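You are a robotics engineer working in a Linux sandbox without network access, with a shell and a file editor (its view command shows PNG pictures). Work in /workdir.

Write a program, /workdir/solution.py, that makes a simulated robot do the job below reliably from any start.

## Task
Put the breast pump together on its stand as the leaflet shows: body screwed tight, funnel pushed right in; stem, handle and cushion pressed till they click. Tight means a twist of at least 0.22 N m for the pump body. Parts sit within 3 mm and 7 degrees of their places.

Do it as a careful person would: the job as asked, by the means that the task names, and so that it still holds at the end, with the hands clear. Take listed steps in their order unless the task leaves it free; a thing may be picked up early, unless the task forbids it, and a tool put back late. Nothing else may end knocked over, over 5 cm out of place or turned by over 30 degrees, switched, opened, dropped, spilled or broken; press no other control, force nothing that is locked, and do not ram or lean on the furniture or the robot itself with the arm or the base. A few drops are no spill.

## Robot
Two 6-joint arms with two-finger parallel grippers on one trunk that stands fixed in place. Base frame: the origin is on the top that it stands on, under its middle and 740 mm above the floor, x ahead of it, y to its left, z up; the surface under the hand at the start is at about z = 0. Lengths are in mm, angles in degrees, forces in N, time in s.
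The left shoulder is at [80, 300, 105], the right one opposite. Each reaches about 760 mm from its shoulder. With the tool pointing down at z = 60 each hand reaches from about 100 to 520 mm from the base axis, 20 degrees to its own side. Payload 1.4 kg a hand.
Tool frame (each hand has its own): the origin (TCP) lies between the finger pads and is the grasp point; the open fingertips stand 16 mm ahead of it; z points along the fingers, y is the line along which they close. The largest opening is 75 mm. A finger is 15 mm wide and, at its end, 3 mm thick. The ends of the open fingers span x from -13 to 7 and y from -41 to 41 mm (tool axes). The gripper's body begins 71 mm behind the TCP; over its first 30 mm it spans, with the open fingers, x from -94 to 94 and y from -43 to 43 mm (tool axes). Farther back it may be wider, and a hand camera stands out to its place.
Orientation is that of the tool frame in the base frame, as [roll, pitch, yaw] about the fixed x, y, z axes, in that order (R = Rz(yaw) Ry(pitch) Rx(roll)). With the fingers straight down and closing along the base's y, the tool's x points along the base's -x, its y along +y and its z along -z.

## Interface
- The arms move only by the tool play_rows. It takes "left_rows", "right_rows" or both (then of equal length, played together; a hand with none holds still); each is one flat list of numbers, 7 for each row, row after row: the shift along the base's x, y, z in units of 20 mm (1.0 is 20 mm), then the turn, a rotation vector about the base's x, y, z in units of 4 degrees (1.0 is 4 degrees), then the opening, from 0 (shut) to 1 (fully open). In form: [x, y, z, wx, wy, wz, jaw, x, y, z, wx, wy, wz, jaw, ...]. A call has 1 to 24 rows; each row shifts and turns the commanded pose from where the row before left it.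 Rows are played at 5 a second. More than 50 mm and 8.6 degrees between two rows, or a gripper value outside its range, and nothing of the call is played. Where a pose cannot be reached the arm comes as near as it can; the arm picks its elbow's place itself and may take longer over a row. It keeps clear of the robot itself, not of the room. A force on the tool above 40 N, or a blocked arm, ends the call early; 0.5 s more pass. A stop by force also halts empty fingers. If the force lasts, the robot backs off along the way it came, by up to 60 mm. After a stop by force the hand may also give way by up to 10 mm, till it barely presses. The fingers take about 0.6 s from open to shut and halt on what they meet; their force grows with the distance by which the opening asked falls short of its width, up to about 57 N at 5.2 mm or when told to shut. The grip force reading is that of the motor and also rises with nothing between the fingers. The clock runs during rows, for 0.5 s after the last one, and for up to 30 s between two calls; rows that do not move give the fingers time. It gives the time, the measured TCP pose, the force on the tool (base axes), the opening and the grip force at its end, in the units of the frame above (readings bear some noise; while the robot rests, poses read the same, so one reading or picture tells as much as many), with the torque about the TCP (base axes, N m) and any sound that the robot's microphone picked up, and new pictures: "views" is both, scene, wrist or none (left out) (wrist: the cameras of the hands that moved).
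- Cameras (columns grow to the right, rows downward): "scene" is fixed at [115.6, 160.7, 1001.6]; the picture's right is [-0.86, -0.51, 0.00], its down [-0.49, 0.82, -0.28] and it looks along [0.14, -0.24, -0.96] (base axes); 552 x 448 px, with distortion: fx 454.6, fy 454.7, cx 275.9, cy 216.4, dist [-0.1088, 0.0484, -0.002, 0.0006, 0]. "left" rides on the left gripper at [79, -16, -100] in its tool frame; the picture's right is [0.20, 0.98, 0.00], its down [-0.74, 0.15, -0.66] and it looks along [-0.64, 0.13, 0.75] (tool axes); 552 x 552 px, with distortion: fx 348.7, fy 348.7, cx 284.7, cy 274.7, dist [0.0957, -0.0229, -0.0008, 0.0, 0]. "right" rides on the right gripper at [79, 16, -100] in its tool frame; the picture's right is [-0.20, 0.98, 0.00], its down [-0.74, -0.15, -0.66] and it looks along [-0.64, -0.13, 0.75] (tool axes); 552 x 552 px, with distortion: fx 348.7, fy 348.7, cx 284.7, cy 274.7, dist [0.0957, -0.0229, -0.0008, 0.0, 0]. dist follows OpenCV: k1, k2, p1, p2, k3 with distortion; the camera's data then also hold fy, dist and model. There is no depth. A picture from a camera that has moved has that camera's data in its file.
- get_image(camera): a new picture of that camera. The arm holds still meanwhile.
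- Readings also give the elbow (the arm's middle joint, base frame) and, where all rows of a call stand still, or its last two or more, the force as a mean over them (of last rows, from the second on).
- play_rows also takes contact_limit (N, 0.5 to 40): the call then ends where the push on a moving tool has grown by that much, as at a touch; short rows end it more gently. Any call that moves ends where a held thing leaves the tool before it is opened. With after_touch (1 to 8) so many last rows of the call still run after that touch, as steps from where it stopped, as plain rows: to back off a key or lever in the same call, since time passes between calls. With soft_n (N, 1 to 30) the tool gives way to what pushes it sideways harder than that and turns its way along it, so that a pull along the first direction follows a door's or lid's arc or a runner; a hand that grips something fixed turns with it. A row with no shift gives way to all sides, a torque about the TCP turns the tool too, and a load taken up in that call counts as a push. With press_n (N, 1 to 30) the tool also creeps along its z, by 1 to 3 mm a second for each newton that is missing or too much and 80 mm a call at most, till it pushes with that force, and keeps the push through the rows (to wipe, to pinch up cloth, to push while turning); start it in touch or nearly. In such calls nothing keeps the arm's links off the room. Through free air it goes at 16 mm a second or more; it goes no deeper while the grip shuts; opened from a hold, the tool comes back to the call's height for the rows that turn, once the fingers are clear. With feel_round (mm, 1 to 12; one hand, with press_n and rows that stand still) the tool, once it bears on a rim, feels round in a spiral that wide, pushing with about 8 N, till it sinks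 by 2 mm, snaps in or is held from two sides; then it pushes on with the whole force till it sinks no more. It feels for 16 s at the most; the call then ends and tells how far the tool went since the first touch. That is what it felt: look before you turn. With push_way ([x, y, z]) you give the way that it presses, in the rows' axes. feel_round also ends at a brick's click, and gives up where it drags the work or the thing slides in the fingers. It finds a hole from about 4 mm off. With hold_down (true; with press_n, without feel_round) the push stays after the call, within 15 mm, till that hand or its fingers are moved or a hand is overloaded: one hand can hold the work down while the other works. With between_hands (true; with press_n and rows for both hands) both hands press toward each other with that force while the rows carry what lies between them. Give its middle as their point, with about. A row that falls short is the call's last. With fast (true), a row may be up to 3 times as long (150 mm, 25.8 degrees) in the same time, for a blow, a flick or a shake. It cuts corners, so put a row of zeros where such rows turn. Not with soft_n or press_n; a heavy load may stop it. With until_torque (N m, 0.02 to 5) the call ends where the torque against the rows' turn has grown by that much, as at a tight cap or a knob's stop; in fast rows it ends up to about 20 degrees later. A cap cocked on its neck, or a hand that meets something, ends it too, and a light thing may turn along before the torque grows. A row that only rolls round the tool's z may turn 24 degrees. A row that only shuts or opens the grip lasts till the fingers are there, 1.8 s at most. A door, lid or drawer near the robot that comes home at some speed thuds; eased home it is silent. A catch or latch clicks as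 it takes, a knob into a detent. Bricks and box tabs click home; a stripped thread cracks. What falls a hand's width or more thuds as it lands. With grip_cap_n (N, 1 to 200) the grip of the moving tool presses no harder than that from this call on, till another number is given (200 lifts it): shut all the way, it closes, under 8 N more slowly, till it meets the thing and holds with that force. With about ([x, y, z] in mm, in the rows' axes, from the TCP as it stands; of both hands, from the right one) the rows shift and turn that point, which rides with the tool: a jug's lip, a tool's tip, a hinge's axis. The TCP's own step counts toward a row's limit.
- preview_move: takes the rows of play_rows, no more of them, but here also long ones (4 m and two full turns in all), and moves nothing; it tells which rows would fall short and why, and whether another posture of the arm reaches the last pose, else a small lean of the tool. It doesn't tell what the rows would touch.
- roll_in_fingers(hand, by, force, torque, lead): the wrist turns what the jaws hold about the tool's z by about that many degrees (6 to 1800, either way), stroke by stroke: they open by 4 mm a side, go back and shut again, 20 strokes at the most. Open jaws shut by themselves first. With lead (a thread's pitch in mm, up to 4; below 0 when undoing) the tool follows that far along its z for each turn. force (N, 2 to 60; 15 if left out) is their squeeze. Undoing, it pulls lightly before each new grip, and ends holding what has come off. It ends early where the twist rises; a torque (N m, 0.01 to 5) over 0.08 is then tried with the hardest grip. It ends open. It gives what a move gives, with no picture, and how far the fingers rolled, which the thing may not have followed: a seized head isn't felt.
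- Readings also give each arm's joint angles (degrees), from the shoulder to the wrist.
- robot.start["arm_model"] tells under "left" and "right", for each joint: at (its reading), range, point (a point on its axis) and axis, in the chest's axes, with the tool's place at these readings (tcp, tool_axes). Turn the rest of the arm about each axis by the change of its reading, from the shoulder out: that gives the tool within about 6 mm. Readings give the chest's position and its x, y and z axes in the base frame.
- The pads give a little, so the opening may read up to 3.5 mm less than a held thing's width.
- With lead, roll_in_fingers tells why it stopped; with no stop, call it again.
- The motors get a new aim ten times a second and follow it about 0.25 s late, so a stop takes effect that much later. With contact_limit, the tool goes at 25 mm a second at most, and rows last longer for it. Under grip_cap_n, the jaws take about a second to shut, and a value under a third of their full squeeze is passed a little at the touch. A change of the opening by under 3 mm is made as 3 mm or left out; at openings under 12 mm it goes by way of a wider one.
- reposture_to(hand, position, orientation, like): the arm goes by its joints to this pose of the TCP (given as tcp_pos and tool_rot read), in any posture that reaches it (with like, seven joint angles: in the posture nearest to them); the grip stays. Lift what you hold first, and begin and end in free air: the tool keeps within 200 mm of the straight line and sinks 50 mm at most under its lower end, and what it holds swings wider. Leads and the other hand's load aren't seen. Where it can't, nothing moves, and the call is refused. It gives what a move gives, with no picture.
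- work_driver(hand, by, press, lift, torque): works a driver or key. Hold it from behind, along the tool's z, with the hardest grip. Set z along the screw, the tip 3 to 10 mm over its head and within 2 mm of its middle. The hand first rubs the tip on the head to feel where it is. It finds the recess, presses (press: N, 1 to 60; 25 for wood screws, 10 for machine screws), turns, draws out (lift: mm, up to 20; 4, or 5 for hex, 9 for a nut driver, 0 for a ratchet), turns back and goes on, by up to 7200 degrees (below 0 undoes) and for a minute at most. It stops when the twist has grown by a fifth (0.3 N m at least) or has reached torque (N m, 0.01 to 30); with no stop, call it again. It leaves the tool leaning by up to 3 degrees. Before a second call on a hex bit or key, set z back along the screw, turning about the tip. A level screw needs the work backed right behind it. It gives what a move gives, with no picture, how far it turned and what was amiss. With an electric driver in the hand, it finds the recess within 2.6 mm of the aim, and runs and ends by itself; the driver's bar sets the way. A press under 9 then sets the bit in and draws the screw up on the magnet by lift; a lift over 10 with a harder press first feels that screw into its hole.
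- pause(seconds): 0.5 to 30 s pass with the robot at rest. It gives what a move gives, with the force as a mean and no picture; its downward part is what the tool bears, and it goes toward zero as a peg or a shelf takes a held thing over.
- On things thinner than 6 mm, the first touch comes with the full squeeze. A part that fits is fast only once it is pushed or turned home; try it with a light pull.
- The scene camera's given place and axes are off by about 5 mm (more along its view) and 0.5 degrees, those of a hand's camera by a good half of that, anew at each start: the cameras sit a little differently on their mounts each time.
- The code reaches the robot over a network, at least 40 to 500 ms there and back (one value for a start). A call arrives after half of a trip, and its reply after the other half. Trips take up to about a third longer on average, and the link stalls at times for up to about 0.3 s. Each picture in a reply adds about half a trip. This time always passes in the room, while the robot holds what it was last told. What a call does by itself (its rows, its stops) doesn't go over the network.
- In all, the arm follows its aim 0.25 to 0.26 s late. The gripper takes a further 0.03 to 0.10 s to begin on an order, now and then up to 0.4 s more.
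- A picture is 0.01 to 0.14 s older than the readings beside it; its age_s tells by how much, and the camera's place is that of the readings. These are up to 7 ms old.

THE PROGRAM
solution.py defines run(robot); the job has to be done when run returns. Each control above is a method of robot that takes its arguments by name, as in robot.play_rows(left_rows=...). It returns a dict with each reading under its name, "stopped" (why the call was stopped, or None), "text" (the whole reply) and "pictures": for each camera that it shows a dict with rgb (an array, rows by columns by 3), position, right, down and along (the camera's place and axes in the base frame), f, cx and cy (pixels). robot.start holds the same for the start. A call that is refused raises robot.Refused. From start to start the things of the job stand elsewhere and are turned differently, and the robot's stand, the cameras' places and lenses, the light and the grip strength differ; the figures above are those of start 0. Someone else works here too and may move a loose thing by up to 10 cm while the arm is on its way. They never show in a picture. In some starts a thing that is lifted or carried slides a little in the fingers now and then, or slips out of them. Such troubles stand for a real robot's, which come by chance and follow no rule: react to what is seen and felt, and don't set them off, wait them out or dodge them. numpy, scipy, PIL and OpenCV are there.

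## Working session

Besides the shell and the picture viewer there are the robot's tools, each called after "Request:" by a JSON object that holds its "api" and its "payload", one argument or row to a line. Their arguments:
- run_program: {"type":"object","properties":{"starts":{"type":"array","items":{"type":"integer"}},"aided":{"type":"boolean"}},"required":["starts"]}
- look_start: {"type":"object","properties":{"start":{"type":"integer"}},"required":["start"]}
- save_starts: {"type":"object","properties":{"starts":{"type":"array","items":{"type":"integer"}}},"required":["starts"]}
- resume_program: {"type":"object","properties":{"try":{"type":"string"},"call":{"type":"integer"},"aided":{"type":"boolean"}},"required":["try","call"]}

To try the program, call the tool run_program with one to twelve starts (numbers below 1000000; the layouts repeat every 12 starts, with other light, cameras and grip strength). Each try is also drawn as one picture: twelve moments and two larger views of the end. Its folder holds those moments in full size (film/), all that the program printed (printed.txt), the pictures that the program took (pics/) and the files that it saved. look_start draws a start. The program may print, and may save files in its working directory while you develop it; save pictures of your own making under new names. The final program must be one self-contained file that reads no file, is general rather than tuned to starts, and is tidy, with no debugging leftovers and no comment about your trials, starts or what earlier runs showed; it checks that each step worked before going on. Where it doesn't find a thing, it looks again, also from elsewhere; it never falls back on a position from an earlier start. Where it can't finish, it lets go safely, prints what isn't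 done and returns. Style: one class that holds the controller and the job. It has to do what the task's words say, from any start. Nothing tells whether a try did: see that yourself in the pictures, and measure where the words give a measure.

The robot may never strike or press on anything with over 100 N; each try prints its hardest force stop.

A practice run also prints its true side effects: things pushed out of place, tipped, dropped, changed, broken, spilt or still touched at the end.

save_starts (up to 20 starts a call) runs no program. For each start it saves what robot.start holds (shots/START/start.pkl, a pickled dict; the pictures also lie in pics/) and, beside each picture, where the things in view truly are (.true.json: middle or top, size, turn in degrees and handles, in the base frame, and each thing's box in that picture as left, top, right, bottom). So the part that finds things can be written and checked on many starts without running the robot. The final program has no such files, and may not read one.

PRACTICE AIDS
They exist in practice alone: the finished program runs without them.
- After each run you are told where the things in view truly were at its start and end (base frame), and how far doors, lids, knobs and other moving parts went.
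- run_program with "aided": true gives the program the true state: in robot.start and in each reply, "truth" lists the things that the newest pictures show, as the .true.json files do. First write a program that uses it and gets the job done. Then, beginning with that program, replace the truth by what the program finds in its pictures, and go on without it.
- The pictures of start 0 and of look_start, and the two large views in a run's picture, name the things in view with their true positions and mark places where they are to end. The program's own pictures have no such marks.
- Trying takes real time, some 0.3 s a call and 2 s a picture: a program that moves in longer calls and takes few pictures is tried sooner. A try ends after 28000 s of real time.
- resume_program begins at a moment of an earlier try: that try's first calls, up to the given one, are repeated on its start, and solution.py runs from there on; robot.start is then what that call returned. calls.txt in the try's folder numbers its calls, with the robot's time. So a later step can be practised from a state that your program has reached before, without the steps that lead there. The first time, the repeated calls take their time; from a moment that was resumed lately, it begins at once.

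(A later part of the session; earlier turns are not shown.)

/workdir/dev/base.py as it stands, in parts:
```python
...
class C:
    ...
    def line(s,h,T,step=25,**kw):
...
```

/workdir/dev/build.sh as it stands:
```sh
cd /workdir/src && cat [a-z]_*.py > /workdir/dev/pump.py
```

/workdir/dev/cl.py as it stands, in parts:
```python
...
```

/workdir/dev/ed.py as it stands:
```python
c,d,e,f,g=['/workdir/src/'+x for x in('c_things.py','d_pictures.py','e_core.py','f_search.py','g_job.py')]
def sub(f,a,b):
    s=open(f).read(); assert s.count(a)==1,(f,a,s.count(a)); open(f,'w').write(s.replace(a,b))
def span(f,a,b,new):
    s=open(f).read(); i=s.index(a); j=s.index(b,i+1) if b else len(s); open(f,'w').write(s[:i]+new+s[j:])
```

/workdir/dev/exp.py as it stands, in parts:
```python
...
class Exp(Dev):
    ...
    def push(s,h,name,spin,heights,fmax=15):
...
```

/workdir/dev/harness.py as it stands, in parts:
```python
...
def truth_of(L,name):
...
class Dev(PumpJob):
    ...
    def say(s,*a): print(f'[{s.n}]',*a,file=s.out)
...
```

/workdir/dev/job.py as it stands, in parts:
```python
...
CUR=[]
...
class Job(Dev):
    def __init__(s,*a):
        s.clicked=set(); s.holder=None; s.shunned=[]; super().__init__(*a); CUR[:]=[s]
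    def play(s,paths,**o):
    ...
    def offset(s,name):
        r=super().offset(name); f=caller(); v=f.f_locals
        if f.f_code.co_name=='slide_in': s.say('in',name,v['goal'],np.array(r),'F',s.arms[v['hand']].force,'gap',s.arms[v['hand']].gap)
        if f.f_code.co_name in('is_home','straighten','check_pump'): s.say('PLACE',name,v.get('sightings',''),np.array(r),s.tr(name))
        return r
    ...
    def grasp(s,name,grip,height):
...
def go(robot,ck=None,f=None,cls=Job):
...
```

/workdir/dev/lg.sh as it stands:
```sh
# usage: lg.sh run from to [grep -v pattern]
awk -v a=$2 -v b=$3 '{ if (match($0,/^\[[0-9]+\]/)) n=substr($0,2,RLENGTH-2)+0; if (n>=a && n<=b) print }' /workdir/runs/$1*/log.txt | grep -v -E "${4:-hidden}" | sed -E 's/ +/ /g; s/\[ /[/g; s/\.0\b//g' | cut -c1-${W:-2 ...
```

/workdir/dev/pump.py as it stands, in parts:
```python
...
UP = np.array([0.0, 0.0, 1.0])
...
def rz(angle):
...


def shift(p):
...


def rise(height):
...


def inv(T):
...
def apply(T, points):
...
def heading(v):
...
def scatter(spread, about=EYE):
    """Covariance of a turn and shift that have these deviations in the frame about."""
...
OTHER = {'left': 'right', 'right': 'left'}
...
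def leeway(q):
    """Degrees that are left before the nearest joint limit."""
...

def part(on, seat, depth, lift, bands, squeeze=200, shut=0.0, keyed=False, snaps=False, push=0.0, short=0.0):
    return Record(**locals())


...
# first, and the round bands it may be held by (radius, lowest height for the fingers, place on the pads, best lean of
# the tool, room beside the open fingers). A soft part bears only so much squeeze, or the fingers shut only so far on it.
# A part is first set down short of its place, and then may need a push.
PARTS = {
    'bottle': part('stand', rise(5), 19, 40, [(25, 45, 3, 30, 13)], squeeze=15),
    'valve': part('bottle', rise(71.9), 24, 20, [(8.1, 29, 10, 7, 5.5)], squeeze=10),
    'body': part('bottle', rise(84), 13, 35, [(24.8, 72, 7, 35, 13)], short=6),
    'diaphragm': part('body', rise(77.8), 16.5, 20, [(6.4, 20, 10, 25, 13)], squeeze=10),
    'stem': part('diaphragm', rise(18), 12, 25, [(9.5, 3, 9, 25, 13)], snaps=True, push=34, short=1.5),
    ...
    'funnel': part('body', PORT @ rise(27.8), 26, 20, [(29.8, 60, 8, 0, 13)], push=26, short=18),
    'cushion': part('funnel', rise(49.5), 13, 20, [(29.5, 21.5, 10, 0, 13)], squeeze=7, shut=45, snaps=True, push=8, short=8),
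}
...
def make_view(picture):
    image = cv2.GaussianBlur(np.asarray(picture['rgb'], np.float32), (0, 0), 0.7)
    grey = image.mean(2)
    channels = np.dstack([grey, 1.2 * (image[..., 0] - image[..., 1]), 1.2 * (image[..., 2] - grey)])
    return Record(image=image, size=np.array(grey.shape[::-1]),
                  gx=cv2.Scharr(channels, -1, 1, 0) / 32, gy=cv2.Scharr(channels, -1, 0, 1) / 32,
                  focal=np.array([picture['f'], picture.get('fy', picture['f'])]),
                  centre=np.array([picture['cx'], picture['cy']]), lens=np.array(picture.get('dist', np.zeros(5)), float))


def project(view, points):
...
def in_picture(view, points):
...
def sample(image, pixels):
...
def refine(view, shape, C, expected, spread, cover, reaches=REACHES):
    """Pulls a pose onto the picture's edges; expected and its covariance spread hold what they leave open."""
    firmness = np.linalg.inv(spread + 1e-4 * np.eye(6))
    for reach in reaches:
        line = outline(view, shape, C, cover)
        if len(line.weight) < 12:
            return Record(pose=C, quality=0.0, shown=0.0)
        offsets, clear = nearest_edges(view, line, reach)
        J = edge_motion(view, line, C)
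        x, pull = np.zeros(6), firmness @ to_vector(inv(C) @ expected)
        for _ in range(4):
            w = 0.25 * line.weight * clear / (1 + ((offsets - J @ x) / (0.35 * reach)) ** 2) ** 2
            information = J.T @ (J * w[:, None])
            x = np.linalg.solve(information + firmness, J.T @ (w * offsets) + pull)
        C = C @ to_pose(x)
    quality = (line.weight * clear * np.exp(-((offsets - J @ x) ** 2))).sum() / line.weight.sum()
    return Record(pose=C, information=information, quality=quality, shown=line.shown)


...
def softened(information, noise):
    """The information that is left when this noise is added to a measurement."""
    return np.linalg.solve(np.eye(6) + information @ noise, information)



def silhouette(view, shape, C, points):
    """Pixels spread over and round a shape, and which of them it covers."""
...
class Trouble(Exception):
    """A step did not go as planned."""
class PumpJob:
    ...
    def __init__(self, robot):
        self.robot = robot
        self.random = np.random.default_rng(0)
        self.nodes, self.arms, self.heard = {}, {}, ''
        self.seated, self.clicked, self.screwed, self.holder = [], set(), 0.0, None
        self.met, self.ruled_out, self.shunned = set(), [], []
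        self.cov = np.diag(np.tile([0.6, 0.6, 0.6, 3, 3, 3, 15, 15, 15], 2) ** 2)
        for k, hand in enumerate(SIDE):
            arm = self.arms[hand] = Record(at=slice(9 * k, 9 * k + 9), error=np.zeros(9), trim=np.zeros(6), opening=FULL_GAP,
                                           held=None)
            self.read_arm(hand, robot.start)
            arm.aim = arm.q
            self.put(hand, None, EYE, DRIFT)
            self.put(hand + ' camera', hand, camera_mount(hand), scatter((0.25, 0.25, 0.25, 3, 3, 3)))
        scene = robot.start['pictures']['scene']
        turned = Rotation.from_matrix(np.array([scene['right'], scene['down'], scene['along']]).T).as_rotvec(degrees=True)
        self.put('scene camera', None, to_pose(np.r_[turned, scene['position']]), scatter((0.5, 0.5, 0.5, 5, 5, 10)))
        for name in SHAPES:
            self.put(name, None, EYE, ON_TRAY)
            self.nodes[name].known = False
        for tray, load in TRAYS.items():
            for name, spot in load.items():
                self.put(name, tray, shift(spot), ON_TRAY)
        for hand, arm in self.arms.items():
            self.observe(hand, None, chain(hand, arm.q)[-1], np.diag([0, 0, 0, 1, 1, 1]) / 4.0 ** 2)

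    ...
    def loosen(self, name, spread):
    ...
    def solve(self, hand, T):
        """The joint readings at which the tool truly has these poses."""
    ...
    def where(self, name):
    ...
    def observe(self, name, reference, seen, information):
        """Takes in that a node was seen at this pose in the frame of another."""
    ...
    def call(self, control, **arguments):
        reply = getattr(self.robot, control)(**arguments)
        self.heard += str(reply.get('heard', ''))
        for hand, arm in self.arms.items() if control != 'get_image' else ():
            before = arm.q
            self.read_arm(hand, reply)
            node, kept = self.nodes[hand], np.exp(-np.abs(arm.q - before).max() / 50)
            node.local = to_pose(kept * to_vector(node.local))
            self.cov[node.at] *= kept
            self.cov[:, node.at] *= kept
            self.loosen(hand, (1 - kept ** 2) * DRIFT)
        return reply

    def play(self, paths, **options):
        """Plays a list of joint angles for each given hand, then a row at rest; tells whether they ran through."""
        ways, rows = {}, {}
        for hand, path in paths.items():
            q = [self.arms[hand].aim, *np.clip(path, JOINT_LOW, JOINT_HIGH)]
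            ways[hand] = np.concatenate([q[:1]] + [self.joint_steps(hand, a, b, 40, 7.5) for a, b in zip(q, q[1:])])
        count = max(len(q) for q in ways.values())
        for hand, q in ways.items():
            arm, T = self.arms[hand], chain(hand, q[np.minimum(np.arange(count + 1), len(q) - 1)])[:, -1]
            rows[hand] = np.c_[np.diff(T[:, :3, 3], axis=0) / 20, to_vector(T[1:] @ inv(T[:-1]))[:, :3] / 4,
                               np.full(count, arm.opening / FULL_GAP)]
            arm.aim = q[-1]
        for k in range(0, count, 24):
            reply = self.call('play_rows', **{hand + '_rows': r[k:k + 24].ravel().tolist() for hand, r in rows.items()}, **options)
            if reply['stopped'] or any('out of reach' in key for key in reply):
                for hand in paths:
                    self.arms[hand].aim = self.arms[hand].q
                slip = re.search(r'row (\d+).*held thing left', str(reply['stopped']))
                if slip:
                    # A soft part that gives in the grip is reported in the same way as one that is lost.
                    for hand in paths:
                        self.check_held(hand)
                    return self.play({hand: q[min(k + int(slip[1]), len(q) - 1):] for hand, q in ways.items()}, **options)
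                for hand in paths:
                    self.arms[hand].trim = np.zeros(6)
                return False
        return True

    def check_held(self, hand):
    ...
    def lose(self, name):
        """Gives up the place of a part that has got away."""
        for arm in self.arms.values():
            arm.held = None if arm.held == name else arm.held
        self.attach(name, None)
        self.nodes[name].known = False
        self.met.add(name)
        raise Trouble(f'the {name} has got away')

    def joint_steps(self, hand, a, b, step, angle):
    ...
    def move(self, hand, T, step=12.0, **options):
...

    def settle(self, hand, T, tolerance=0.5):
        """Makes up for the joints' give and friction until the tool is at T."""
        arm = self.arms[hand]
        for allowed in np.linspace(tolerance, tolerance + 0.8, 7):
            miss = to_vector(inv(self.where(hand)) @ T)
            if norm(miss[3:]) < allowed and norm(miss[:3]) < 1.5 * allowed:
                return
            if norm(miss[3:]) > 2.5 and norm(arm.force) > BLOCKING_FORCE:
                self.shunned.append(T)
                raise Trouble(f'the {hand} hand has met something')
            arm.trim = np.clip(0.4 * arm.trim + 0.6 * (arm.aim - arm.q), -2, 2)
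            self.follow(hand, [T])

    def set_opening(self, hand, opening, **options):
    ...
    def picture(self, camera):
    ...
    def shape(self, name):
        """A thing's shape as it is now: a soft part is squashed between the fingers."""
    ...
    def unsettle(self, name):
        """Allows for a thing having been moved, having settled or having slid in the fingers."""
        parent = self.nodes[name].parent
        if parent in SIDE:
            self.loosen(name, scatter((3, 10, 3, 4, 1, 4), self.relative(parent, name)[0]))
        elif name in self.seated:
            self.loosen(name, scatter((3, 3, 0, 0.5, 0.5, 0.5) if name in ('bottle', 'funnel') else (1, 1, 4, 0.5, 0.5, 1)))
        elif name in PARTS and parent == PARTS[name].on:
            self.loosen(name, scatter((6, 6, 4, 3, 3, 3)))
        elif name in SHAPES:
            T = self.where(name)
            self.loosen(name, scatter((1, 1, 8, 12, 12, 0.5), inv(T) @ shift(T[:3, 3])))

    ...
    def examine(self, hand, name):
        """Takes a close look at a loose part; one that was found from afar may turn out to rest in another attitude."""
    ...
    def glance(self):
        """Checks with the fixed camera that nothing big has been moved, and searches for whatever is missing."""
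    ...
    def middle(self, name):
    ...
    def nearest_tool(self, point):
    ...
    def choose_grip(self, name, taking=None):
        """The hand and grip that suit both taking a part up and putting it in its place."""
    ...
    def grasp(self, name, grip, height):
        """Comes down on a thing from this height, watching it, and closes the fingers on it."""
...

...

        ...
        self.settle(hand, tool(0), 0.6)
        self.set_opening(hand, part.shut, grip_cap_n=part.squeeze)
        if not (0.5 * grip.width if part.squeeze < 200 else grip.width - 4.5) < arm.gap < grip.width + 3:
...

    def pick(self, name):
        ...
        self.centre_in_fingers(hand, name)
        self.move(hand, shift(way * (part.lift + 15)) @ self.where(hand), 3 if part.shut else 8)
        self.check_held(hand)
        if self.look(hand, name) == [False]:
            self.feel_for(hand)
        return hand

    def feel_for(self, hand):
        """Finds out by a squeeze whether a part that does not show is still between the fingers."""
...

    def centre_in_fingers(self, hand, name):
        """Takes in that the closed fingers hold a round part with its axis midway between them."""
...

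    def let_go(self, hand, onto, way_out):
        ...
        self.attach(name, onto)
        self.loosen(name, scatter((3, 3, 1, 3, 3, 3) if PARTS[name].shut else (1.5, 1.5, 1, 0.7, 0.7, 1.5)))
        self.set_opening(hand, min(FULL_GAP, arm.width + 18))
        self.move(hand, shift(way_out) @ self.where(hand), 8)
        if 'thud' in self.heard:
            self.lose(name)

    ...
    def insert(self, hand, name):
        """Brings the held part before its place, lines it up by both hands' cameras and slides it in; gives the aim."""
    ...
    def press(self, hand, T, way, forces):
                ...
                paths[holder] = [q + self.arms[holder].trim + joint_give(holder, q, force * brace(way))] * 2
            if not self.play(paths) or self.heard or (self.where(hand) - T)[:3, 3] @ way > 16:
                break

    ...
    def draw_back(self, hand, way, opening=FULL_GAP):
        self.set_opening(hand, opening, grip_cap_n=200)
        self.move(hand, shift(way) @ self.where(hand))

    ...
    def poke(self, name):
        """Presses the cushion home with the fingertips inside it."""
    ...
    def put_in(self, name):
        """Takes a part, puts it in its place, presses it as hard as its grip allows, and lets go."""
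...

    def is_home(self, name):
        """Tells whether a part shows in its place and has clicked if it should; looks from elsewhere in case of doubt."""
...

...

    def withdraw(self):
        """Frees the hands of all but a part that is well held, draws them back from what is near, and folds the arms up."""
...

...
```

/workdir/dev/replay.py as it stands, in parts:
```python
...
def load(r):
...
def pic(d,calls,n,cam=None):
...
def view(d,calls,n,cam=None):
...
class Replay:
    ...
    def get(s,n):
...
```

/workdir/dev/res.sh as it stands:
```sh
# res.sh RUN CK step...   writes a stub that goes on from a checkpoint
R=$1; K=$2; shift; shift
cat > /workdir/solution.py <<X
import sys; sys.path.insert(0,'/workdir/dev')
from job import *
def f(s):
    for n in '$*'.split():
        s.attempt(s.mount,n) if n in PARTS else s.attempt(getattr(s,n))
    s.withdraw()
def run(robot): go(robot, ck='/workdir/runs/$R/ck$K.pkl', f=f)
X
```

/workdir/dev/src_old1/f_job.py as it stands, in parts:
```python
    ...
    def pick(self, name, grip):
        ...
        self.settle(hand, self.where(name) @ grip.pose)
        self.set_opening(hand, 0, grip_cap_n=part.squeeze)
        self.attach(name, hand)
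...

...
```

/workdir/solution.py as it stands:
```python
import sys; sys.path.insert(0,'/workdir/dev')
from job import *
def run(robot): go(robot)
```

```bash
cd /workdir; cat > /tmp/e.py <<'E'
import sys; sys.path.insert(0,'dev')
from ed import *
# glare
sub(d,"""    return Record(image=image, size=np.array(grey.shape[::-1]),
""","""    glare = cv2.erode((np.min(picture['rgb'], 2) > 240).astype(np.float32), np.ones((5, 5), np.uint8))
    return Record(image=image, size=np.array(grey.shape[::-1]), glare=glare,
""")
sub(d,"""    quality = (line.weight * clear * np.exp(-((offsets - J @ x) ** 2))).sum() / line.weight.sum()
""","""    legible = max(line.weight @ (1 - sample(view.glare, line.pixels)), 0.65 * line.weight.sum())
    quality = line.weight @ (clear * np.exp(-((offsets - J @ x) ** 2))) / legible
""")
sub(d,"information)\n\n\n\ndef silhouette","information)\n\n\ndef silhouette")
sub(e,"scatter((3, 10, 3, 4, 1, 4), self.relative","scatter((2, 10, 2, 4, 1, 4), self.relative")
# clicks
sub(e,"self.seated, self.clicked, self.screwed, self.holder = [], set(), 0.0, None","self.seated, self.clicked, self.screwed, self.holder = [], False, 0.0, None")
sub(e,"""        self.heard += str(reply.get('heard', ''))
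""","""        self.heard += str(reply.get('heard', ''))
        self.clicked |= 'snap' in str(reply.get('heard', ''))
""")
sub(e,"""        self.met.add(name)
        raise Trouble(f'the {name} has got away')""","""        self.met.add(name)
        self.clicked = False
        raise Trouble(f'the {name} has got away')""")
sub(e,"""    def settle(self""","""    def retreat(self, hand, way):
        \"\"\"Draws an empty hand away, more along its fingers where the arm does not reach that far.\"\"\"
        T = self.where(hand)
        poses = shift(np.linspace(way, -norm(way) * T[:3, 2], 4)) @ T
        self.move(hand, poses[leeway(self.solve(hand, poses)).clip(max=3).argmax()], 8)

    def settle(self""")
sub(g,"""        self.move(hand, shift(way_out) @ self.where(hand), 8)
        if 'thud'""","""        self.retreat(hand, way_out)
        if 'thud'""")
sub(g,"""        self.set_opening(hand, opening, grip_cap_n=200)
        self.move(hand, shift(way) @ self.where(hand))""","""        self.set_opening(hand, opening, grip_cap_n=200)
        self.retreat(hand, way)""")
sub(g,"@ way > 16:","@ way > 12 + force / 3:")
span(g,"    def is_home(","    def withdraw(",'''    def shows_in_place(self, name):
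        """Tells whether a part shows in its place, or None if it is hidden; looks from elsewhere in case of doubt."""
        part, hand, sightings = PARTS[name], self.nearest_tool(self.middle(name)), []
        slack = 4 if part.snaps else 2 if part.short else 0
        self.loosen(name, scatter((1.5, 1.5, 0, 0.7, 0.7, 1.5)))
        for look in (partial(self.look, hand), partial(self.inspect, hand), partial(self.inspect, OTHER[hand])):
            sightings.append(look(part.on, name)[1])
            across, along, tilt = self.offset(name)
            if sightings[-1] and across < 3.5 + slack and along < 3 + slack + part.proud and tilt < 7 + slack:
                return True
            self.unsettle(name)
        if False in sightings and not any(sightings) and not self.clicked:
            self.lose(name)
        return False

    def is_home(self, name):
        """Tells whether a part has clicked if it should, and else whether it shows in its place."""
        part, there = PARTS[name], self.shows_in_place(name)
        home = self.clicked if part.snaps else there
        if home:
            seat = part.seat @ rise(part.proud)
            spin = rz(heading((inv(seat) @ self.nodes[name].local)[:3, 0]))
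            self.observe(name, part.on, seat @ spin, np.diag([1, 1, 0, 3, 3, 2]))
        return home

    def mount(self, name):
        """Gets a part home; one that an earlier attempt has left at its place is looked at first."""
        part = PARTS[name]
        there = self.nodes[name].parent == part.on
        if not (there and self.is_home(name)):
            self.heard = ''
            if not (there and part.floppy):
                self.put_in(name)
            if part.floppy and not self.clicked:
                self.poke(name)
            if self.holder:
                self.draw_back(self.holder, 30 * UP)
                self.holder = None
            if not self.is_home(name):
                raise Trouble(f'the {name} is not home')
        self.seated.append(name)
        self.clicked = False

''')
sub(g,"Tells whether a part shows in its place, or None if it is hidden; looks","Tells whether a part shows in its place; looks")
sub(c,"squeeze=200, shut=0.0, keyed=False, snaps=False, push=0.0, short=0.0","squeeze=200, floppy=False, keyed=False, snaps=False, push=0.0, short=0.0, proud=0.0")
sub(c,"35, 13)], short=6)","35, 13)], short=6, proud=6)")
sub(c,"[(29.5, 21.5, 10, 0, 13)], squeeze=7, shut=45,","[(29.5, 20.5, 10, 0, 13)], squeeze=5, floppy=True,")
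sub(c,"""A soft part bears only so much squeeze, or the fingers shut only so far on it.
# A part is first set down short of its place, and then may need a push.""","""A soft part bears only so much squeeze. A part is first set down short of
# its place, and then may need a push; a threaded one stands proud till it is turned.""")
sub(g,"self.set_opening(hand, part.shut, grip_cap_n=part.squeeze)","self.set_opening(hand, 0, grip_cap_n=part.squeeze)")
sub(g,"3 if part.shut else 8","3 if part.floppy else 8")
sub(g,"if PARTS[name].shut else","if PARTS[name].floppy else")
sub(g,"""        if self.look(hand, name) == [False]:
            self.feel_for(hand)
""","""        if self.look(hand, name) == [False]:
            self.unsettle(name)
""")
span(g,"    def feel_for(","    def centre_in_fingers","")
sub(g,"""                self.feel_for(hand)
                raise""","""                self.check_held(hand)
                self.unsettle(name)
                raise""")
sub('/workdir/dev/job.py',"s.clicked=set(); s.holder=None; s.shunned=[]; super().__init__(*a); CUR[:]=[s]","super().__init__(*a); s.clicked=s.clicked is True; CUR[:]=[s]")
sub('/workdir/dev/job.py',"in('is_home','straighten'","in('shows_in_place','straighten'")
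E
python3 /tmp/e.py; sh dev/build.sh; for r in 58 62 59; do grep CHECKPOINT runs/045_start$r/log.txt | tail -3; done; sh dev/res.sh 045_start62 $(grep "CHECKPOINT mount funnel" runs/045_start62/log.txt | grep -o "[0-9]*" | head -1) cushion; cat solution.py
```

```text
[466] CHECKPOINT mount funnel cpu 65
[616] CHECKPOINT mount cushion cpu 86
[636] CHECKPOINT straighten cpu 88
[403] CHECKPOINT mount funnel cpu 48
[510] CHECKPOINT mount cushion cpu 62
[515] CHECKPOINT straighten cpu 62
[339] CHECKPOINT mount stem cpu 48
[383] CHECKPOINT mount handle cpu 53
[435] CHECKPOINT mount funnel cpu 59
import sys; sys.path.insert(0,'/workdir/dev')
from job import *
def f(s):
    for n in 'cushion'.split():
        s.attempt(s.mount,n) if n in PARTS else s.attempt(getattr(s,n))
    s.withdraw()
def run(robot): go(robot, ck='/workdir/runs/045_start62/ck403.pkl', f=f)
```

Request:
{"api": "resume_program", "payload": {
  "try": "045_start62",
  "call": 403,
  "aided": true
}}

```text
start 62: the program ran to its end; ended at 706 s after 67 calls; force stops 0; side effects: none; picture: runs/046_start62/film.png
truly, at the start (base frame, mm): pump stand middle [357.0, -36.0, 12.0], turned 11.0 degrees; milk collecting bottle middle [342.0, 235.0, 52.0], turned -93.0 degrees; duckbill valve middle [254.0, 161.0, 19.0], turned 124.0 degrees; pump diaphragm middle [222.0, -118.0, 15.0], turned 139.0 degrees; pump funnel middle [320.0, -228.0, 39.0], turned -91.0 degrees; pump body middle [337.0, 341.0, 51.0], turned -93.0 degrees; pull stem middle [242.0, -284.0, 21.0], turned -91.0 degrees; pump handle middle [382.0, -301.0, 56.0], turned -91.0 degrees; funnel cushion middle [306.0, -330.0, 19.0], turned -91.0 degrees; blue drying tray middle [314.0, -280.0, 53.0], turned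 -91.0 degrees; grey drying tray middle [290.0, 298.0, 16.0], turned -93.0 degrees; folded blue t-shirt middle [544.0, 394.0, 30.0], turned 91.0 degrees; yellow whale t-shirt middle [554.0, -397.0, 33.0], its own corners (two of the hem, then the upper outer ends) [[642.0, -362.0, 13.0], [560.0, -357.0, 2.0], [477.0, -329.0, 4.0], [589.0, -489.0, 1.0]], the middle of its top edge [473.0, -435.0, 6.0], 21% lying open; folded grey t-shirt middle [548.0, 401.0, 10.0], turned 89.0 degrees; breast pump leaflet middle [583.0, -30.0, 133.0], turned -87.0 degrees
truly, at the end (base frame, mm): pump stand middle [359.0, -33.0, 12.0], turned 11.0 degrees; milk collecting bottle middle [360.0, -33.0, 53.0], turned 165.0 degrees; pump funnel middle [328.0, -74.0, 165.0], turned -60.0 degrees; pump body middle [353.0, -41.0, 136.0], turned 52.0 degrees; pull stem middle [359.0, -33.0, 202.0], turned -34.0 degrees; pump handle middle [373.0, -15.0, 145.0], turned 54.0 degrees; funnel cushion middle [308.0, -330.0, 19.0], turned -82.0 degrees; blue drying tray middle [317.0, -280.0, 53.0], turned -91.0 degrees; grey drying tray middle [290.0, 298.0, 16.0], turned -93.0 degrees; yellow whale t-shirt middle [554.0, -397.0, 33.0], its own corners (two of the hem, then the upper outer ends) [[642.0, -362.0, 13.0], [560.0, -357.0, 2.0], [477.0, -329.0, 4.0], [589.0, -489.0, 1.0]], the middle of its top edge [473.0, -435.0, 6.0], 21% lying open; folded blue t-shirt middle [544.0, 394.0, 30.0], turned 91.0 degrees; folded grey t-shirt middle [548.0, 401.0, 10.0], turned 89.0 degrees; breast pump leaflet middle [583.0, -30.0, 133.0], turned -87.0 degrees
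trouble: the cushion has got away
trouble: the cushion is not where it was
trouble: the cushion has got away
trouble: the cushion has got away
trouble: the cushion has got away
EXC Trouble('the cushion has got away')
```

```bash
cd /workdir; W=190 sh dev/lg.sh 046_start62 400 500 "hidden|(stand|tray) q0"; python3 dev/cl.py 046_start62 410 420 right 403
```

```text
[407] right cushion q0.81 s0.93 sur5 [-0.6 -0.3 -0.5 0.8 -4.2 1.7] d197 r-3.8 e[-6.2 0.1 -1.4] t0
[407] GRASP cushion right cost 0.9 lean 0 
[409] right cushion q0.76 s0.93 sur8 [-0.6 -0.4 0.3 -1.6 -0.8 2. ] d170 r-2.5 e[-8.3 -0.7 -1.2] t0
[413] right cushion q0.49 s0.91 sur7 [1.1 0.3 -0. -0.7 0.9 -1.2] d146 r1 e[-8. -0.2 -1.3] t0
[416] gap 54.1
[417] ! play_rows stopped in row 10 (right hand): the held thing left the tool; the commanded pose is now the measured one ['stopped in row 10 (right hand): the held thing left the tool; the
[418] TROUBLE the cushion has got away [('put_in', 1802), ('pick', 1440), ('check_held', 893), ('lose', 903)]
[421] find scene cushion 0.57/0.00
[421] FOUND cushion scene 0.57 [289.5 -334.8 4. ] true [301, -333, 23] z[-7, 53] t25 y-87 err [-11.5 -1.8 -4.5] t0 y0
[423] find right cushion 0.01/0.00
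[423] right cushion q0.32 s0.94 sur4 [0.8 -0.5 2.2 1.7 0.7 2.2] d199 r-0.8 e[-11.5 -1.8 -4.5] t25
[423] right cushion q0.35 s0.94 sur4 [1.5 -1.6 1.5 2.5 1. 2.1] d199 r-0.4 e[-11.5 -1.8 -4.5] t25
[423] right cushion q0.35 s0.94 sur4 [1.5 -1.8 0.4 2.6 0.9 2.1] d199 r-0.4 e[-11.5 -1.8 -4.5] t25
[423] TROUBLE the cushion is not where it was [('put_in', 1802), ('pick', 1430), ('examine', 1259), ('miss', 1298)]
[426] find scene blue tray 0.63/0.00
[426] FOUND blue tray scene 0.63 [307.5 -280. -1.2] true [315, -280, 53] z[0, 106] t0 y-91 err [-7.1 0. -1.2] t0.5 y-91
[426] find scene cushion 0.57/0.00
[426] find scene cushion 0.68/0.00
[428] find right cushion 0.43/0.00
[428] find right cushion 0.54/0.00
[428] FOUND cushion right 0.54 [299.8 -330. 8.9] true [301, -333, 23] z[-7, 53] t25 y-87 err [-5.4 -0.9 -0.7] t23.2 y-140
[430] find right cushion 0.01/0.00
[430] right cushion q0.73 s0.95 sur15 [4.9 0.9 -1.2 -0.1 -2. 3.5] d199 r-4.8 e[-5.4 -0.9 -0.7] t25
[430] GRASP cushion right cost 1.1 lean 0 
[432] right cushion q0.74 s0.94 sur3 [1.5 0.4 -0. -0.2 -0.2 -0.2] d168 r-0.1 e[-7.7 0.1 1.8] t25
[434] right cushion q0.72 s0.93 sur5 [1.3 0.5 -0.7 0.4 0.4 -1.5] d145 r1.2 e[-7.8 0.3 2. ] t25
[436] gap 57.8
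[437] ! play_rows stopped in row 6 (right hand): the held thing left the tool; the commanded pose is now the measured one ['stopped in row 6 (right hand): the held thing left the tool; the c
[438] TROUBLE the cushion has got away [('put_in', 1802), ('pick', 1440), ('check_held', 893), ('lose', 903)]
[440] find scene cushion 0.74/0.00
[440] find scene cushion 0.73/0.00
[442] find right cushion 0.87/0.00
[442] FOUND cushion right 0.87 [299.5 -329. 4.1] true [308, -329, 19] z[4, 33] t0 y-86 err [-8.5 0. -0.4] t0.1 y-0
[444] find right cushion 0.09/0.00
[444] right cushion q0.82 s0.91 sur3 [-0. 1.2 -0.5 -0.7 0.4 1.4] d198 r-1.3 e[-8.5 0. -0.4] t0
[444] GRASP cushion right cost 0.9 lean 0 
[446] right cushion q0.77 s0.91 sur5 [-0.1 0.7 0.3 0. 1.1 1.4] d172 r-1.5 e[-8.4 0.2 -0.1] t0
[448] right cushion q0.75 s0.92 sur7 [-0. 0.7 0.2 -0.4 1.7 0.7] d145 r-1.3 e[-7.8 0.2 -0.6] t0
[452] gap 54.5
[453] ! play_rows stopped in row 10 (right hand): the held thing left the tool; the commanded pose is now the measured one ['stopped in row 10 (right hand): the held thing left the tool; the
[454] TROUBLE the cushion has got away [('put_in', 1802), ('pick', 1440), ('check_held', 893), ('lose', 903)]
[457] find scene cushion 0.75/0.00
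[457] find scene cushion 0.73/0.00
[459] find right cushion 0.63/0.00
[459] FOUND cushion right 0.63 [299.3 -329. 4.1] true [308, -329, 19] z[4, 33] t0 y-85 err [-8.6 0. -0.4] t0.1 y0
[461] find right cushion 0.01/0.00
[461] right cushion q0.83 s0.93 sur3 [0.1 1.2 -0.3 -0.5 0. 1.3] d199 r-1.1 e[-8.6 0. -0.4] t0
[461] GRASP cushion right cost 0.9 lean 0 
[463] right cushion q0.77 s0.91 sur5 [-0.1 0.6 0.4 0.1 1.2 1.4] d172 r-1.6 e[-8.4 -0.1 -0.2] t0
[466] right cushion q0.75 s0.91 sur4 [0. 0.5 -0.4 -0.6 1.3 0.9] d146 r-1.4 e[-7.7 -0.1 -0.7] t0
[468] gap 54.5
[469] ! play_rows stopped in row 11 (right hand): the held thing left the tool; the commanded pose is now the measured one ['stopped in row 11 (right hand): the held thing left the tool; the
[470] TROUBLE the cushion has got away [('put_in', 1802), ('pick', 1440), ('check_held', 893), ('lose', 903)]
[470] Traceback (most recent call last):
 File "/workdir/dev/job.py", line 55, in go
 try: f(s) if f else s.run()
 ~^^^
 File "solution.py", line 5, in f
 s.attempt(s.mount,n) if n in PARTS else s.attempt(getattr(s,n))
 ~~~~~~~~~^^^^^^^^^^^
 File "/workdir/dev/job.py", line 26, in attempt
 super().attempt(step,*a); label=' '.join([step.__name__,*a]); s.show(); s.done=getattr(s,'done',[])+[label]; s.ck(label)
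 ~~~~~~~~~~~~~~~^^^^^^^^^
 File "/workdir/dev/pump.py", line 1874, in attempt
 return step(*arguments)
 File "/workdir/dev/pump.py", line 1841, in mount
 self.put_in(name)
 ~~~~~~~~~~~^^^^^^
 File "/workdir/dev/pump.py", line 1802, in put_in
 hand = self.nodes[name].parent if self.nodes[name].parent in SIDE else self.pick(name)
 ~~~~~~~~~^^^^^^
 File "/workdir/dev/pump.py", line 1440, in pick
 self.check_held(hand)
 ~~~~~~~~~~~~~~~^^^^^^
 File "/workdir/dev/pump.py", line 893, in check_held
 self.lose(arm.held)
 ~~~~~~~~~^^^^^^^^^^
 File "/workdir/dev/pump.py", line 903, in lose
 raise Trouble(f'the {name} has got away')
pump.Trouble: the cushion has got away

410 2 cmd [1.1 2.  1.6] jaw75 pos [ 301.6 -329.6   75.5] F [-1.4  0.4 -0.5] gap 74.6 0.1  
411 2 cmd [1.1 0.7 0.4] jaw75 pos [ 303.  -328.6   76.3] F [-2.  -0.7 -0.8] gap 74.6 0.0  
412 4 cmd [  0.9  -0.2 -32.2] jaw75 pos [ 303.1 -328.4   44.8] F [-0.5  0.3  1.2] gap 74.6 0.1  
413 img right
414 2 cmd [ 0.8  0.3 -4.2] jaw75 pos [ 304.  -328.5   39.2] F [ 1.5 -1.1  0.8] gap 74.6 0.0  
415 2 cmd [0.1 0.2 0.7] jaw75 pos [ 304.3 -328.5   39.7] F [ 1.4 -1.  -0.4] gap 74.6 0.1  
416 4 cmd [0. 0. 0.] jaw0 pos [ 304.3 -327.8   40.5] F [0.3 0.2 0.2] gap 54.1 5.6  
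417 13 cmd [-0.9  0.5 35.4] jaw0 pos [ 304.3 -327.6   67.1] F [-0.1  0.5  0.2] gap 33.0 0.0 stopped in row 10 (right hand): the held thing left the tool 
418 4 cmd [ 1.8  1.9 10.8] jaw0 pos [ 306.5 -326.3   77.7] F [-2.5  0.2 -2.2] gap 11.9 0.0  
419 4 cmd [0. 0. 0.] jaw75 pos [ 306.1 -325.8   77.5] F [-0.4 -0.2  0.1] gap 74.9 0.1  
420 8 cmd [-71.8 -18.3 152.7] jaw75 pos [ 234.2 -344.2  230.5] F [1.6 1.4 1.2] gap 74.9 0.0  
```

```bash
cd /workdir; cat > solution.py <<'E'
import sys; sys.path.insert(0,'/workdir/dev')
from job import *
def f(s):
    name='cushion'
    s.glance()
    for sq,wait in ((7,0),(7,4),(10,0),(14,0),(20,0)):
        PARTS[name].squeeze=sq
        grip=s.choose_grip(name); h=grip.hand; arm=s.arms[h]
        s.look(h,name) if sq!=7 or wait else s.examine(h,name)
        grip=s.choose_grip(name)
        s.grasp(name,grip,35)
        T=s.where(h); o=[]
        def st(): t=truth_of(s.last,name); o.append(f"{s.where(h)[2,3]-T[2,3]:.0f}:{arm.gap}/{s.last[h+'_finger_force']}/z{t['centre'][2] if t else '?'}")
        st()
        for k in range(wait): s.play({h:[arm.aim]*4}); st()
        for z in (3,6,9): s.move(h,rise(z)@T,3); st()
        for k in range(2): s.play({h:[arm.aim]*4}); st()
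        s.picture(h); st()
        s.move(h,rise(1)@T,3); st()
        s.say('SQ',sq,*o)
        s.draw_back(h,35*UP); s.unsettle(name)
def run(robot): go(robot, ck='/workdir/runs/045_start62/ck403.pkl', f=f)
E
```

```text
(no output)
```

Request:
{"api": "resume_program", "payload": {
  "try": "045_start62",
  "call": 403,
  "aided": true
}}

```text
start 62: the program ran to its end; ended at 625 s after 17 calls; force stops 0; side effects: pump cushion is still touched; picture: runs/047_start62/film.png
truly, at the start (base frame, mm): pump stand middle [357.0, -36.0, 12.0], turned 11.0 degrees; milk collecting bottle middle [342.0, 235.0, 52.0], turned -93.0 degrees; duckbill valve middle [254.0, 161.0, 19.0], turned 124.0 degrees; pump diaphragm middle [222.0, -118.0, 15.0], turned 139.0 degrees; pump funnel middle [320.0, -228.0, 39.0], turned -91.0 degrees; pump body middle [337.0, 341.0, 51.0], turned -93.0 degrees; pull stem middle [242.0, -284.0, 21.0], turned -91.0 degrees; pump handle middle [382.0, -301.0, 56.0], turned -91.0 degrees; funnel cushion middle [306.0, -330.0, 19.0], turned -91.0 degrees; blue drying tray middle [314.0, -280.0, 53.0], turned -91.0 degrees; grey drying tray middle [290.0, 298.0, 16.0], turned -93.0 degrees; folded blue t-shirt middle [544.0, 394.0, 30.0], turned 91.0 degrees; yellow whale t-shirt middle [554.0, -397.0, 33.0], its own corners (two of the hem, then the upper outer ends) [[642.0, -362.0, 13.0], [560.0, -357.0, 2.0], [477.0, -329.0, 4.0], [589.0, -489.0, 1.0]], the middle of its top edge [473.0, -435.0, 6.0], 21% lying open; folded grey t-shirt middle [548.0, 401.0, 10.0], turned 89.0 degrees; breast pump leaflet middle [583.0, -30.0, 133.0], turned -87.0 degrees
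truly, at the end (base frame, mm): pump stand middle [359.0, -33.0, 12.0], turned 11.0 degrees; milk collecting bottle middle [360.0, -33.0, 53.0], turned 165.0 degrees; pump funnel middle [328.0, -74.0, 165.0], turned -60.0 degrees; pump body middle [353.0, -41.0, 136.0], turned 52.0 degrees; pull stem middle [359.0, -33.0, 202.0], turned -34.0 degrees; pump handle middle [373.0, -15.0, 145.0], turned 54.0 degrees; funnel cushion middle [306.0, -330.0, 26.0], turned -91.0 degrees; blue drying tray middle [315.0, -280.0, 53.0], turned -91.0 degrees; breast pump leaflet middle [583.0, -30.0, 133.0], turned -87.0 degrees; yellow whale t-shirt middle [554.0, -397.0, 33.0], its own corners (two of the hem, then the upper outer ends) [[642.0, -362.0, 13.0], [560.0, -357.0, 2.0], [477.0, -329.0, 4.0], [589.0, -489.0, 1.0]], the middle of its top edge [473.0, -435.0, 6.0], 21% lying open; grey drying tray middle [290.0, 298.0, 16.0], turned -93.0 degrees
EXC KeyError('right_finger_force')
```

```bash
cd /workdir; W=260 sh dev/lg.sh 047_start62 400 600 "hidden| q0"
```

```text
[406] GRASP cushion right cost 0.9 lean 0 
[414] gap 54.1
[420] Traceback (most recent call last):
 File "/workdir/dev/job.py", line 55, in go
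 try: f(s) if f else s.run()
 ~^^^
 File "solution.py", line 18, in f
 s.picture(h); st()
 ~~^^
 File "solution.py", line 13, in st
 def st(): t=truth_of(s.last,name); o.append(f"{s.where(h)[2,3]-T[2,3]:.0f}:{arm.gap}/{s.last[h+'_finger_force']}/z{t['centre'][2] if t else '?'}")
 ~~~~~~^^^^^^^^^^^^^^^^^^^
KeyError: 'right_finger_force'
```

```bash
cd /workdir; sed -i "s/s.last\[h+'_finger_force'\]/s.last.get(h+'_finger_force')/" solution.py; sed -i 's/        grip=s.choose_grip(name)\n        s.grasp/XX/' solution.py; cat solution.py | head -5
```

```text
import sys; sys.path.insert(0,'/workdir/dev')
from job import *
def f(s):
    name='cushion'
    s.glance()
```

Request:
{"api": "resume_program", "payload": {
  "try": "045_start62",
  "call": 403,
  "aided": true
}}

```text
start 62: the program ran to its end; ended at 724 s after 98 calls; force stops 0; side effects: none; picture: runs/048_start62/film.png
truly, at the start (base frame, mm): pump stand middle [357.0, -36.0, 12.0], turned 11.0 degrees; milk collecting bottle middle [342.0, 235.0, 52.0], turned -93.0 degrees; duckbill valve middle [254.0, 161.0, 19.0], turned 124.0 degrees; pump diaphragm middle [222.0, -118.0, 15.0], turned 139.0 degrees; pump funnel middle [320.0, -228.0, 39.0], turned -91.0 degrees; pump body middle [337.0, 341.0, 51.0], turned -93.0 degrees; pull stem middle [242.0, -284.0, 21.0], turned -91.0 degrees; pump handle middle [382.0, -301.0, 56.0], turned -91.0 degrees; funnel cushion middle [306.0, -330.0, 19.0], turned -91.0 degrees; blue drying tray middle [314.0, -280.0, 53.0], turned -91.0 degrees; grey drying tray middle [290.0, 298.0, 16.0], turned -93.0 degrees; folded blue t-shirt middle [544.0, 394.0, 30.0], turned 91.0 degrees; yellow whale t-shirt middle [554.0, -397.0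, 33.0], its own corners (two of the hem, then the upper outer ends) [[642.0, -362.0, 13.0], [560.0, -357.0, 2.0], [477.0, -329.0, 4.0], [589.0, -489.0, 1.0]], the middle of its top edge [473.0, -435.0, 6.0], 21% lying open; folded grey t-shirt middle [548.0, 401.0, 10.0], turned 89.0 degrees; breast pump leaflet middle [583.0, -30.0, 133.0], turned -87.0 degrees
truly, at the end (base frame, mm): pump stand middle [359.0, -33.0, 12.0], turned 11.0 degrees; milk collecting bottle middle [360.0, -33.0, 53.0], turned 165.0 degrees; pump funnel middle [328.0, -74.0, 165.0], turned -60.0 degrees; pump body middle [353.0, -41.0, 136.0], turned 52.0 degrees; pull stem middle [359.0, -33.0, 202.0], turned -34.0 degrees; pump handle middle [373.0, -15.0, 145.0], turned 54.0 degrees; funnel cushion middle [310.0, -332.0, 19.0], turned -91.0 degrees; blue drying tray middle [318.0, -282.0, 53.0], turned -89.0 degrees; breast pump leaflet middle [583.0, -30.0, 133.0], turned -87.0 degrees; yellow whale t-shirt middle [554.0, -397.0, 33.0], its own corners (two of the hem, then the upper outer ends) [[642.0, -362.0, 13.0], [560.0, -357.0, 2.0], [477.0, -329.0, 4.0], [589.0, -489.0, 1.0]], the middle of its top edge [473.0, -435.0, 6.0], 21% lying open; grey drying tray middle [290.0, 298.0, 16.0], turned -93.0 degrees
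```

```bash
cd /workdir; W=260 sh dev/lg.sh 048_start62 400 600 "hidden| q0"
```

```text
[406] GRASP cushion right cost 0.9 lean 0 
[414] gap 54.1
[421] SQ 7 0:54.1/10.4/z19 1:54.1/10.3/z19 4:54.1/10.4/z22 7:54.1/10.5/z25 7:54.1/10.5/z25 7:54.1/10.4/z25 7:54.1/None/z25 2:54.1/10.3/z22
[424] GRASP cushion right cost 0.9 lean 0 
[432] gap 54.1
[443] SQ 7 0:54.1/8.5/z19 0:54.1/8.2/z19 0:54.1/8.6/z19 0:54.1/8.8/z19 0:54.1/8.7/z19 1:54.1/9/z20 5:54.1/8.3/z23 7:54.1/8.3/z25 7:54.1/8.3/z26 7:54.1/8.3/z26 7:54.1/None/z26 2:54.1/8.7/z22
[446] GRASP cushion right cost 0.9 lean 0 
[455] gap 54.1
[462] SQ 10 0:54.1/6.8/z19 2:54.1/7.3/z20 4:54.1/6.6/z22 8:54.1/7.3/z26 8:54.1/6.5/z26 8:54.1/6.7/z26 8:54.1/None/z26 1:54.1/7.5/z21
[465] GRASP cushion right cost 0.9 lean 0 
[474] gap 53.8
[481] SQ 14 0:53.8/12.6/z19 1:53.8/12.4/z19 3:53.8/13.6/z22 6:53.8/13.1/z24 6:53.8/12.5/z25 6:53.8/12.9/z25 6:53.8/None/z25 3:53.8/12.6/z23
[484] GRASP cushion right cost 0.9 lean 0 
[492] gap 53.5
[499] SQ 20 0:53.5/19.1/z19 1:53.5/18.9/z19 4:53.8/19.3/z22 7:53.8/19.5/z25 7:53.5/19.3/z25 7:53.5/19.2/z25 7:53.5/None/z25 3:53.8/18.9/z23
```

```bash
cd /workdir; cat > solution.py <<'E'
import sys; sys.path.insert(0,'/workdir/dev')
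from job import *
def f(s):
    name='cushion'
    s.glance()
    for i,(sq,step) in enumerate(((8,3),(10,3),(8,30),(10,30),(14,3),(7,3))):
      try:
        s.glance()
        PARTS[name].squeeze=sq
        grip=s.choose_grip(name); h=grip.hand; arm=s.arms[h]
        s.look(h,name) if i else s.examine(h,name)
        grip=s.choose_grip(name)
        s.grasp(name,grip,35)
        T=s.where(h); o=[]
        def st(): t=truth_of(s.last,name); o.append(f"{s.where(h)[2,3]-T[2,3]:.0f}:{arm.gap}/{s.last.get(h+'_finger_force')}/z{t['centre'][2] if t else '?'}")
        st()
        for z in ((9,12,15,18,21,25,30,35) if step==3 else (35,)): s.move(h,rise(z)@T,3); st()
        for k in range(3): s.play({h:[arm.aim]*4}); st()
        s.picture(h); st()
        s.settle(h,rise(20)@T); st()
        s.move(h,rise(2)@T,3); st()
        s.say('SQ',sq,*o)
        s.draw_back(h,35*UP); s.unsettle(name)
      except Trouble: s.withdraw()
def run(robot): go(robot, ck='/workdir/runs/045_start62/ck403.pkl', f=f)
E
```

```text
(no output)
```

Request:
{"api": "resume_program", "payload": {
  "try": "045_start62",
  "call": 403,
  "aided": true
}}

```text
start 62: the program ran to its end; ended at 788 s after 129 calls; force stops 0; side effects: none; picture: runs/049_start62/film.png
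truly, at the start (base frame, mm): pump stand middle [357.0, -36.0, 12.0], turned 11.0 degrees; milk collecting bottle middle [342.0, 235.0, 52.0], turned -93.0 degrees; duckbill valve middle [254.0, 161.0, 19.0], turned 124.0 degrees; pump diaphragm middle [222.0, -118.0, 15.0], turned 139.0 degrees; pump funnel middle [320.0, -228.0, 39.0], turned -91.0 degrees; pump body middle [337.0, 341.0, 51.0], turned -93.0 degrees; pull stem middle [242.0, -284.0, 21.0], turned -91.0 degrees; pump handle middle [382.0, -301.0, 56.0], turned -91.0 degrees; funnel cushion middle [306.0, -330.0, 19.0], turned -91.0 degrees; blue drying tray middle [314.0, -280.0, 53.0], turned -91.0 degrees; grey drying tray middle [290.0, 298.0, 16.0], turned -93.0 degrees; folded blue t-shirt middle [544.0, 394.0, 30.0], turned 91.0 degrees; yellow whale t-shirt middle [554.0, -397.0, 33.0], its own corners (two of the hem, then the upper outer ends) [[642.0, -362.0, 13.0], [560.0, -357.0, 2.0], [477.0, -329.0, 4.0], [589.0, -489.0, 1.0]], the middle of its top edge [473.0, -435.0, 6.0], 21% lying open; folded grey t-shirt middle [548.0, 401.0, 10.0], turned 89.0 degrees; breast pump leaflet middle [583.0, -30.0, 133.0], turned -87.0 degrees
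truly, at the end (base frame, mm): pump stand middle [359.0, -33.0, 12.0], turned 11.0 degrees; milk collecting bottle middle [360.0, -33.0, 53.0], turned 165.0 degrees; pump funnel middle [328.0, -74.0, 165.0], turned -60.0 degrees; pump body middle [353.0, -41.0, 136.0], turned 52.0 degrees; pull stem middle [359.0, -33.0, 202.0], turned -34.0 degrees; pump handle middle [373.0, -15.0, 145.0], turned 54.0 degrees; funnel cushion middle [293.0, -323.0, 22.0], turned -98.0 degrees; blue drying tray middle [316.0, -281.0, 53.0], turned -90.0 degrees; grey drying tray middle [290.0, 298.0, 16.0], turned -93.0 degrees; yellow whale t-shirt middle [554.0, -397.0, 33.0], its own corners (two of the hem, then the upper outer ends) [[642.0, -362.0, 13.0], [560.0, -357.0, 2.0], [477.0, -329.0, 4.0], [589.0, -489.0, 1.0]], the middle of its top edge [473.0, -435.0, 6.0], 21% lying open; folded blue t-shirt middle [544.0, 394.0, 30.0], turned 91.0 degrees; folded grey t-shirt middle [548.0, 401.0, 10.0], turned 89.0 degrees; breast pump leaflet middle [583.0, -30.0, 133.0], turned -87.0 degrees
trouble: the cushion is not where it was
trouble: the right arm was stopped on its way
```

```bash
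cd /workdir; W=330 sh dev/lg.sh 049_start62 400 700 "hidden| q0|GRASP| gap"
```

```text
[432] SQ 8 0:54.1/10.1/z19 8:54.1/11.4/z26 12:47.2/4.9/z29 15:40.6/6.4/z31 17:40.6/6.4/z34 20:40.6/6/z36 24:40.6/6.4/z40 28:40.6/6.8/z44 34:40.6/6.3/z50 34:40.6/6.5/z50 34:40.6/6.4/z50 34:40.6/6.2/z50 34:40.6/None/z50 21:40.6/6.6/z37 5:40.6/6.5/z29
[458] SQ 10 0:47.9/3.2/z22 8:40.6/7.9/z30 10:40.6/6.6/z32 14:40.6/6.5/z36 17:40.6/7.1/z39 20:40.6/6.8/z42 24:40.6/6.6/z46 29:40.6/6.5/z51 34:40.6/6.6/z56 34:40.6/6.4/z56 34:40.6/6.6/z56 34:40.6/7.1/z56 34:40.6/None/z56 20:40.6/6.7/z43 2:40.6/6.8/z25
[464] TROUBLE the cushion is not where it was []
[468] find scene blue tray 0.59/0.36
[468] FOUND blue tray scene 0.60 [307.6 -280. -0. ] true [315, -280, 53] z[0, 106] t0 y-90 err [-7.4 -0.1 -0. ] t0.1 y-91
[468] find scene cushion 0.54/0.00
[468] find scene cushion 0.69/0.00
[472] find left cushion 0.31/0.00
[472] find left cushion 0.63/0.00
[472] FOUND cushion left 0.63 [297. -328.4 12.5] true [293, -322, 22] z[-17, 62] t48 y-98 err [-4.4 -0.1 0.5] t46.5 y140
[474] ! play_rows None ['right hand out of reach, approached as far as the arm can: row 11 (row 11: the arm would meet the other arm; short by 12 mm and 2 degrees)']
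[474] TROUBLE the right arm was stopped on its way []
[502] SQ 14 0:50.5/6/z22 8:41.2/12.5/z30 11:38.9/9.4/z33 14:38.9/9.2/z37 18:38.9/9/z40 21:38.9/9/z43 24:38.9/8.9/z46 29:38.9/9/z51 34:38.9/8.6/z56 34:38.9/9.1/z56 34:38.9/8.9/z56 34:38.9/9.3/z56 34:38.9/None/z56 20:38.9/9.1/z43 2:38.9/9.1/z25
[530] SQ 7 0:50.2/2.5/z22 9:42.2/5.3/z30 12:42.6/5.5/z33 15:42.6/4.7/z36 18:42.6/5.2/z39 21:42.6/5/z42 24:42.6/5.2/z45 30:42.6/5/z51 34:42.6/5.4/z55 34:42.6/5.6/z55 34:42.6/5.3/z56 34:42.6/5.2/z56 34:42.6/None/z56 20:42.6/6.2/z41 2:42.6/5/z24
```

```bash
cd /workdir; cat > /tmp/wb.py <<'E'
import sys; sys.path.insert(0,'/workdir/dev')
from replay import *
def wb(view,table):
    level = np.log(view.image + 10); tint = level[..., ::2] - level[..., 1:2]
    t=table[in_picture(view, table)]
    known = sample(np.dstack([tint, level[..., 1]]), project(view, t))
    known = known[known[:, 2] > np.percentile(known[:, 2], 90) - 0.8]
    return len(t),np.median(known[known[:, :2].sum(1) <= np.percentile(known[:, :2].sum(1), 40)], 0)
np.set_printoptions(precision=2)
d,C=load(sys.argv[1])
for cam in ('right',):
  for n,(c,a,L) in enumerate(C):
    if cam in L.get('pictures',{}) and n%3==0:
        p=pic(d,C,n,cam); v=make_view(p); T=EYE.copy(); T[:3,:3]=np.array([p['right'],p['down'],p['along']]).T; T[:3,3]=p['position']
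        try: print(n,*wb(v,apply(inv(T),TABLE[np.abs(TABLE[:,1])<450])),end=' | ')
        except Exception as e: print(n,'-',end=' | ')
E
python3 /tmp/wb.py 045_start62; ls runs/046_start62/pics | grep png | tr '\n' ' '
```

```text
0 1289 [-0.01 -0.22  4.99] | 51 2391 [-0.02 -0.1   5.23] | 99 2403 [-0.01 -0.09  5.19] | 234 2870 [-0.02 -0.11  5.21] | 264 2084 [-0.02 -0.13  5.16] | 276 1715 [-0.01 -0.15  5.2 ] | 279 1693 [-0.01 -0.16  5.13] | 285 1713 [-0.02 -0.12  5.14] | 294 2046 [-0.02 -0.13  5.1 ] | 309 1976 [-0.02 -0.12  5.19] | 324 995 [ 0.16 -0.7   4.92] | 327 2936 [-0.01 -0.09  5.28] | 333 2948 [-0.01 -0.12  5.06] | 354 2276 [-0.02 -0.14  5.22] | 366 2025 [-0.01 -0.09  5.21] | 402 1814 [-0.01 -0.1   5.22] | 423 1477 [-0.01 -0.2   5.02] | 432 1153 [-0.02 -0.18  4.95] | 441 1081 [-0.02 -0.22  4.97] | 453 2745 [-0.01 -0.14  5.14] | 456 2700 [-0.01 -0.14  5.23] | 462 2512 [-0.01 -0.09  5.36] | 468 2468 [-0.01 -0.11  5.23] | 450_scene.png 451_scene.png 454_right.png 456_right.png 460_right.png 468_scene.png 470_right.png 473_scene.png 475_right.png 477_right.png 479_right.png 481_right.png 487_scene.png 489_right.png 491_right.png 493_right.png 495_right.png 504_scene.png 506_right.png 508_right.png 510_right.png 513_right.png 
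```

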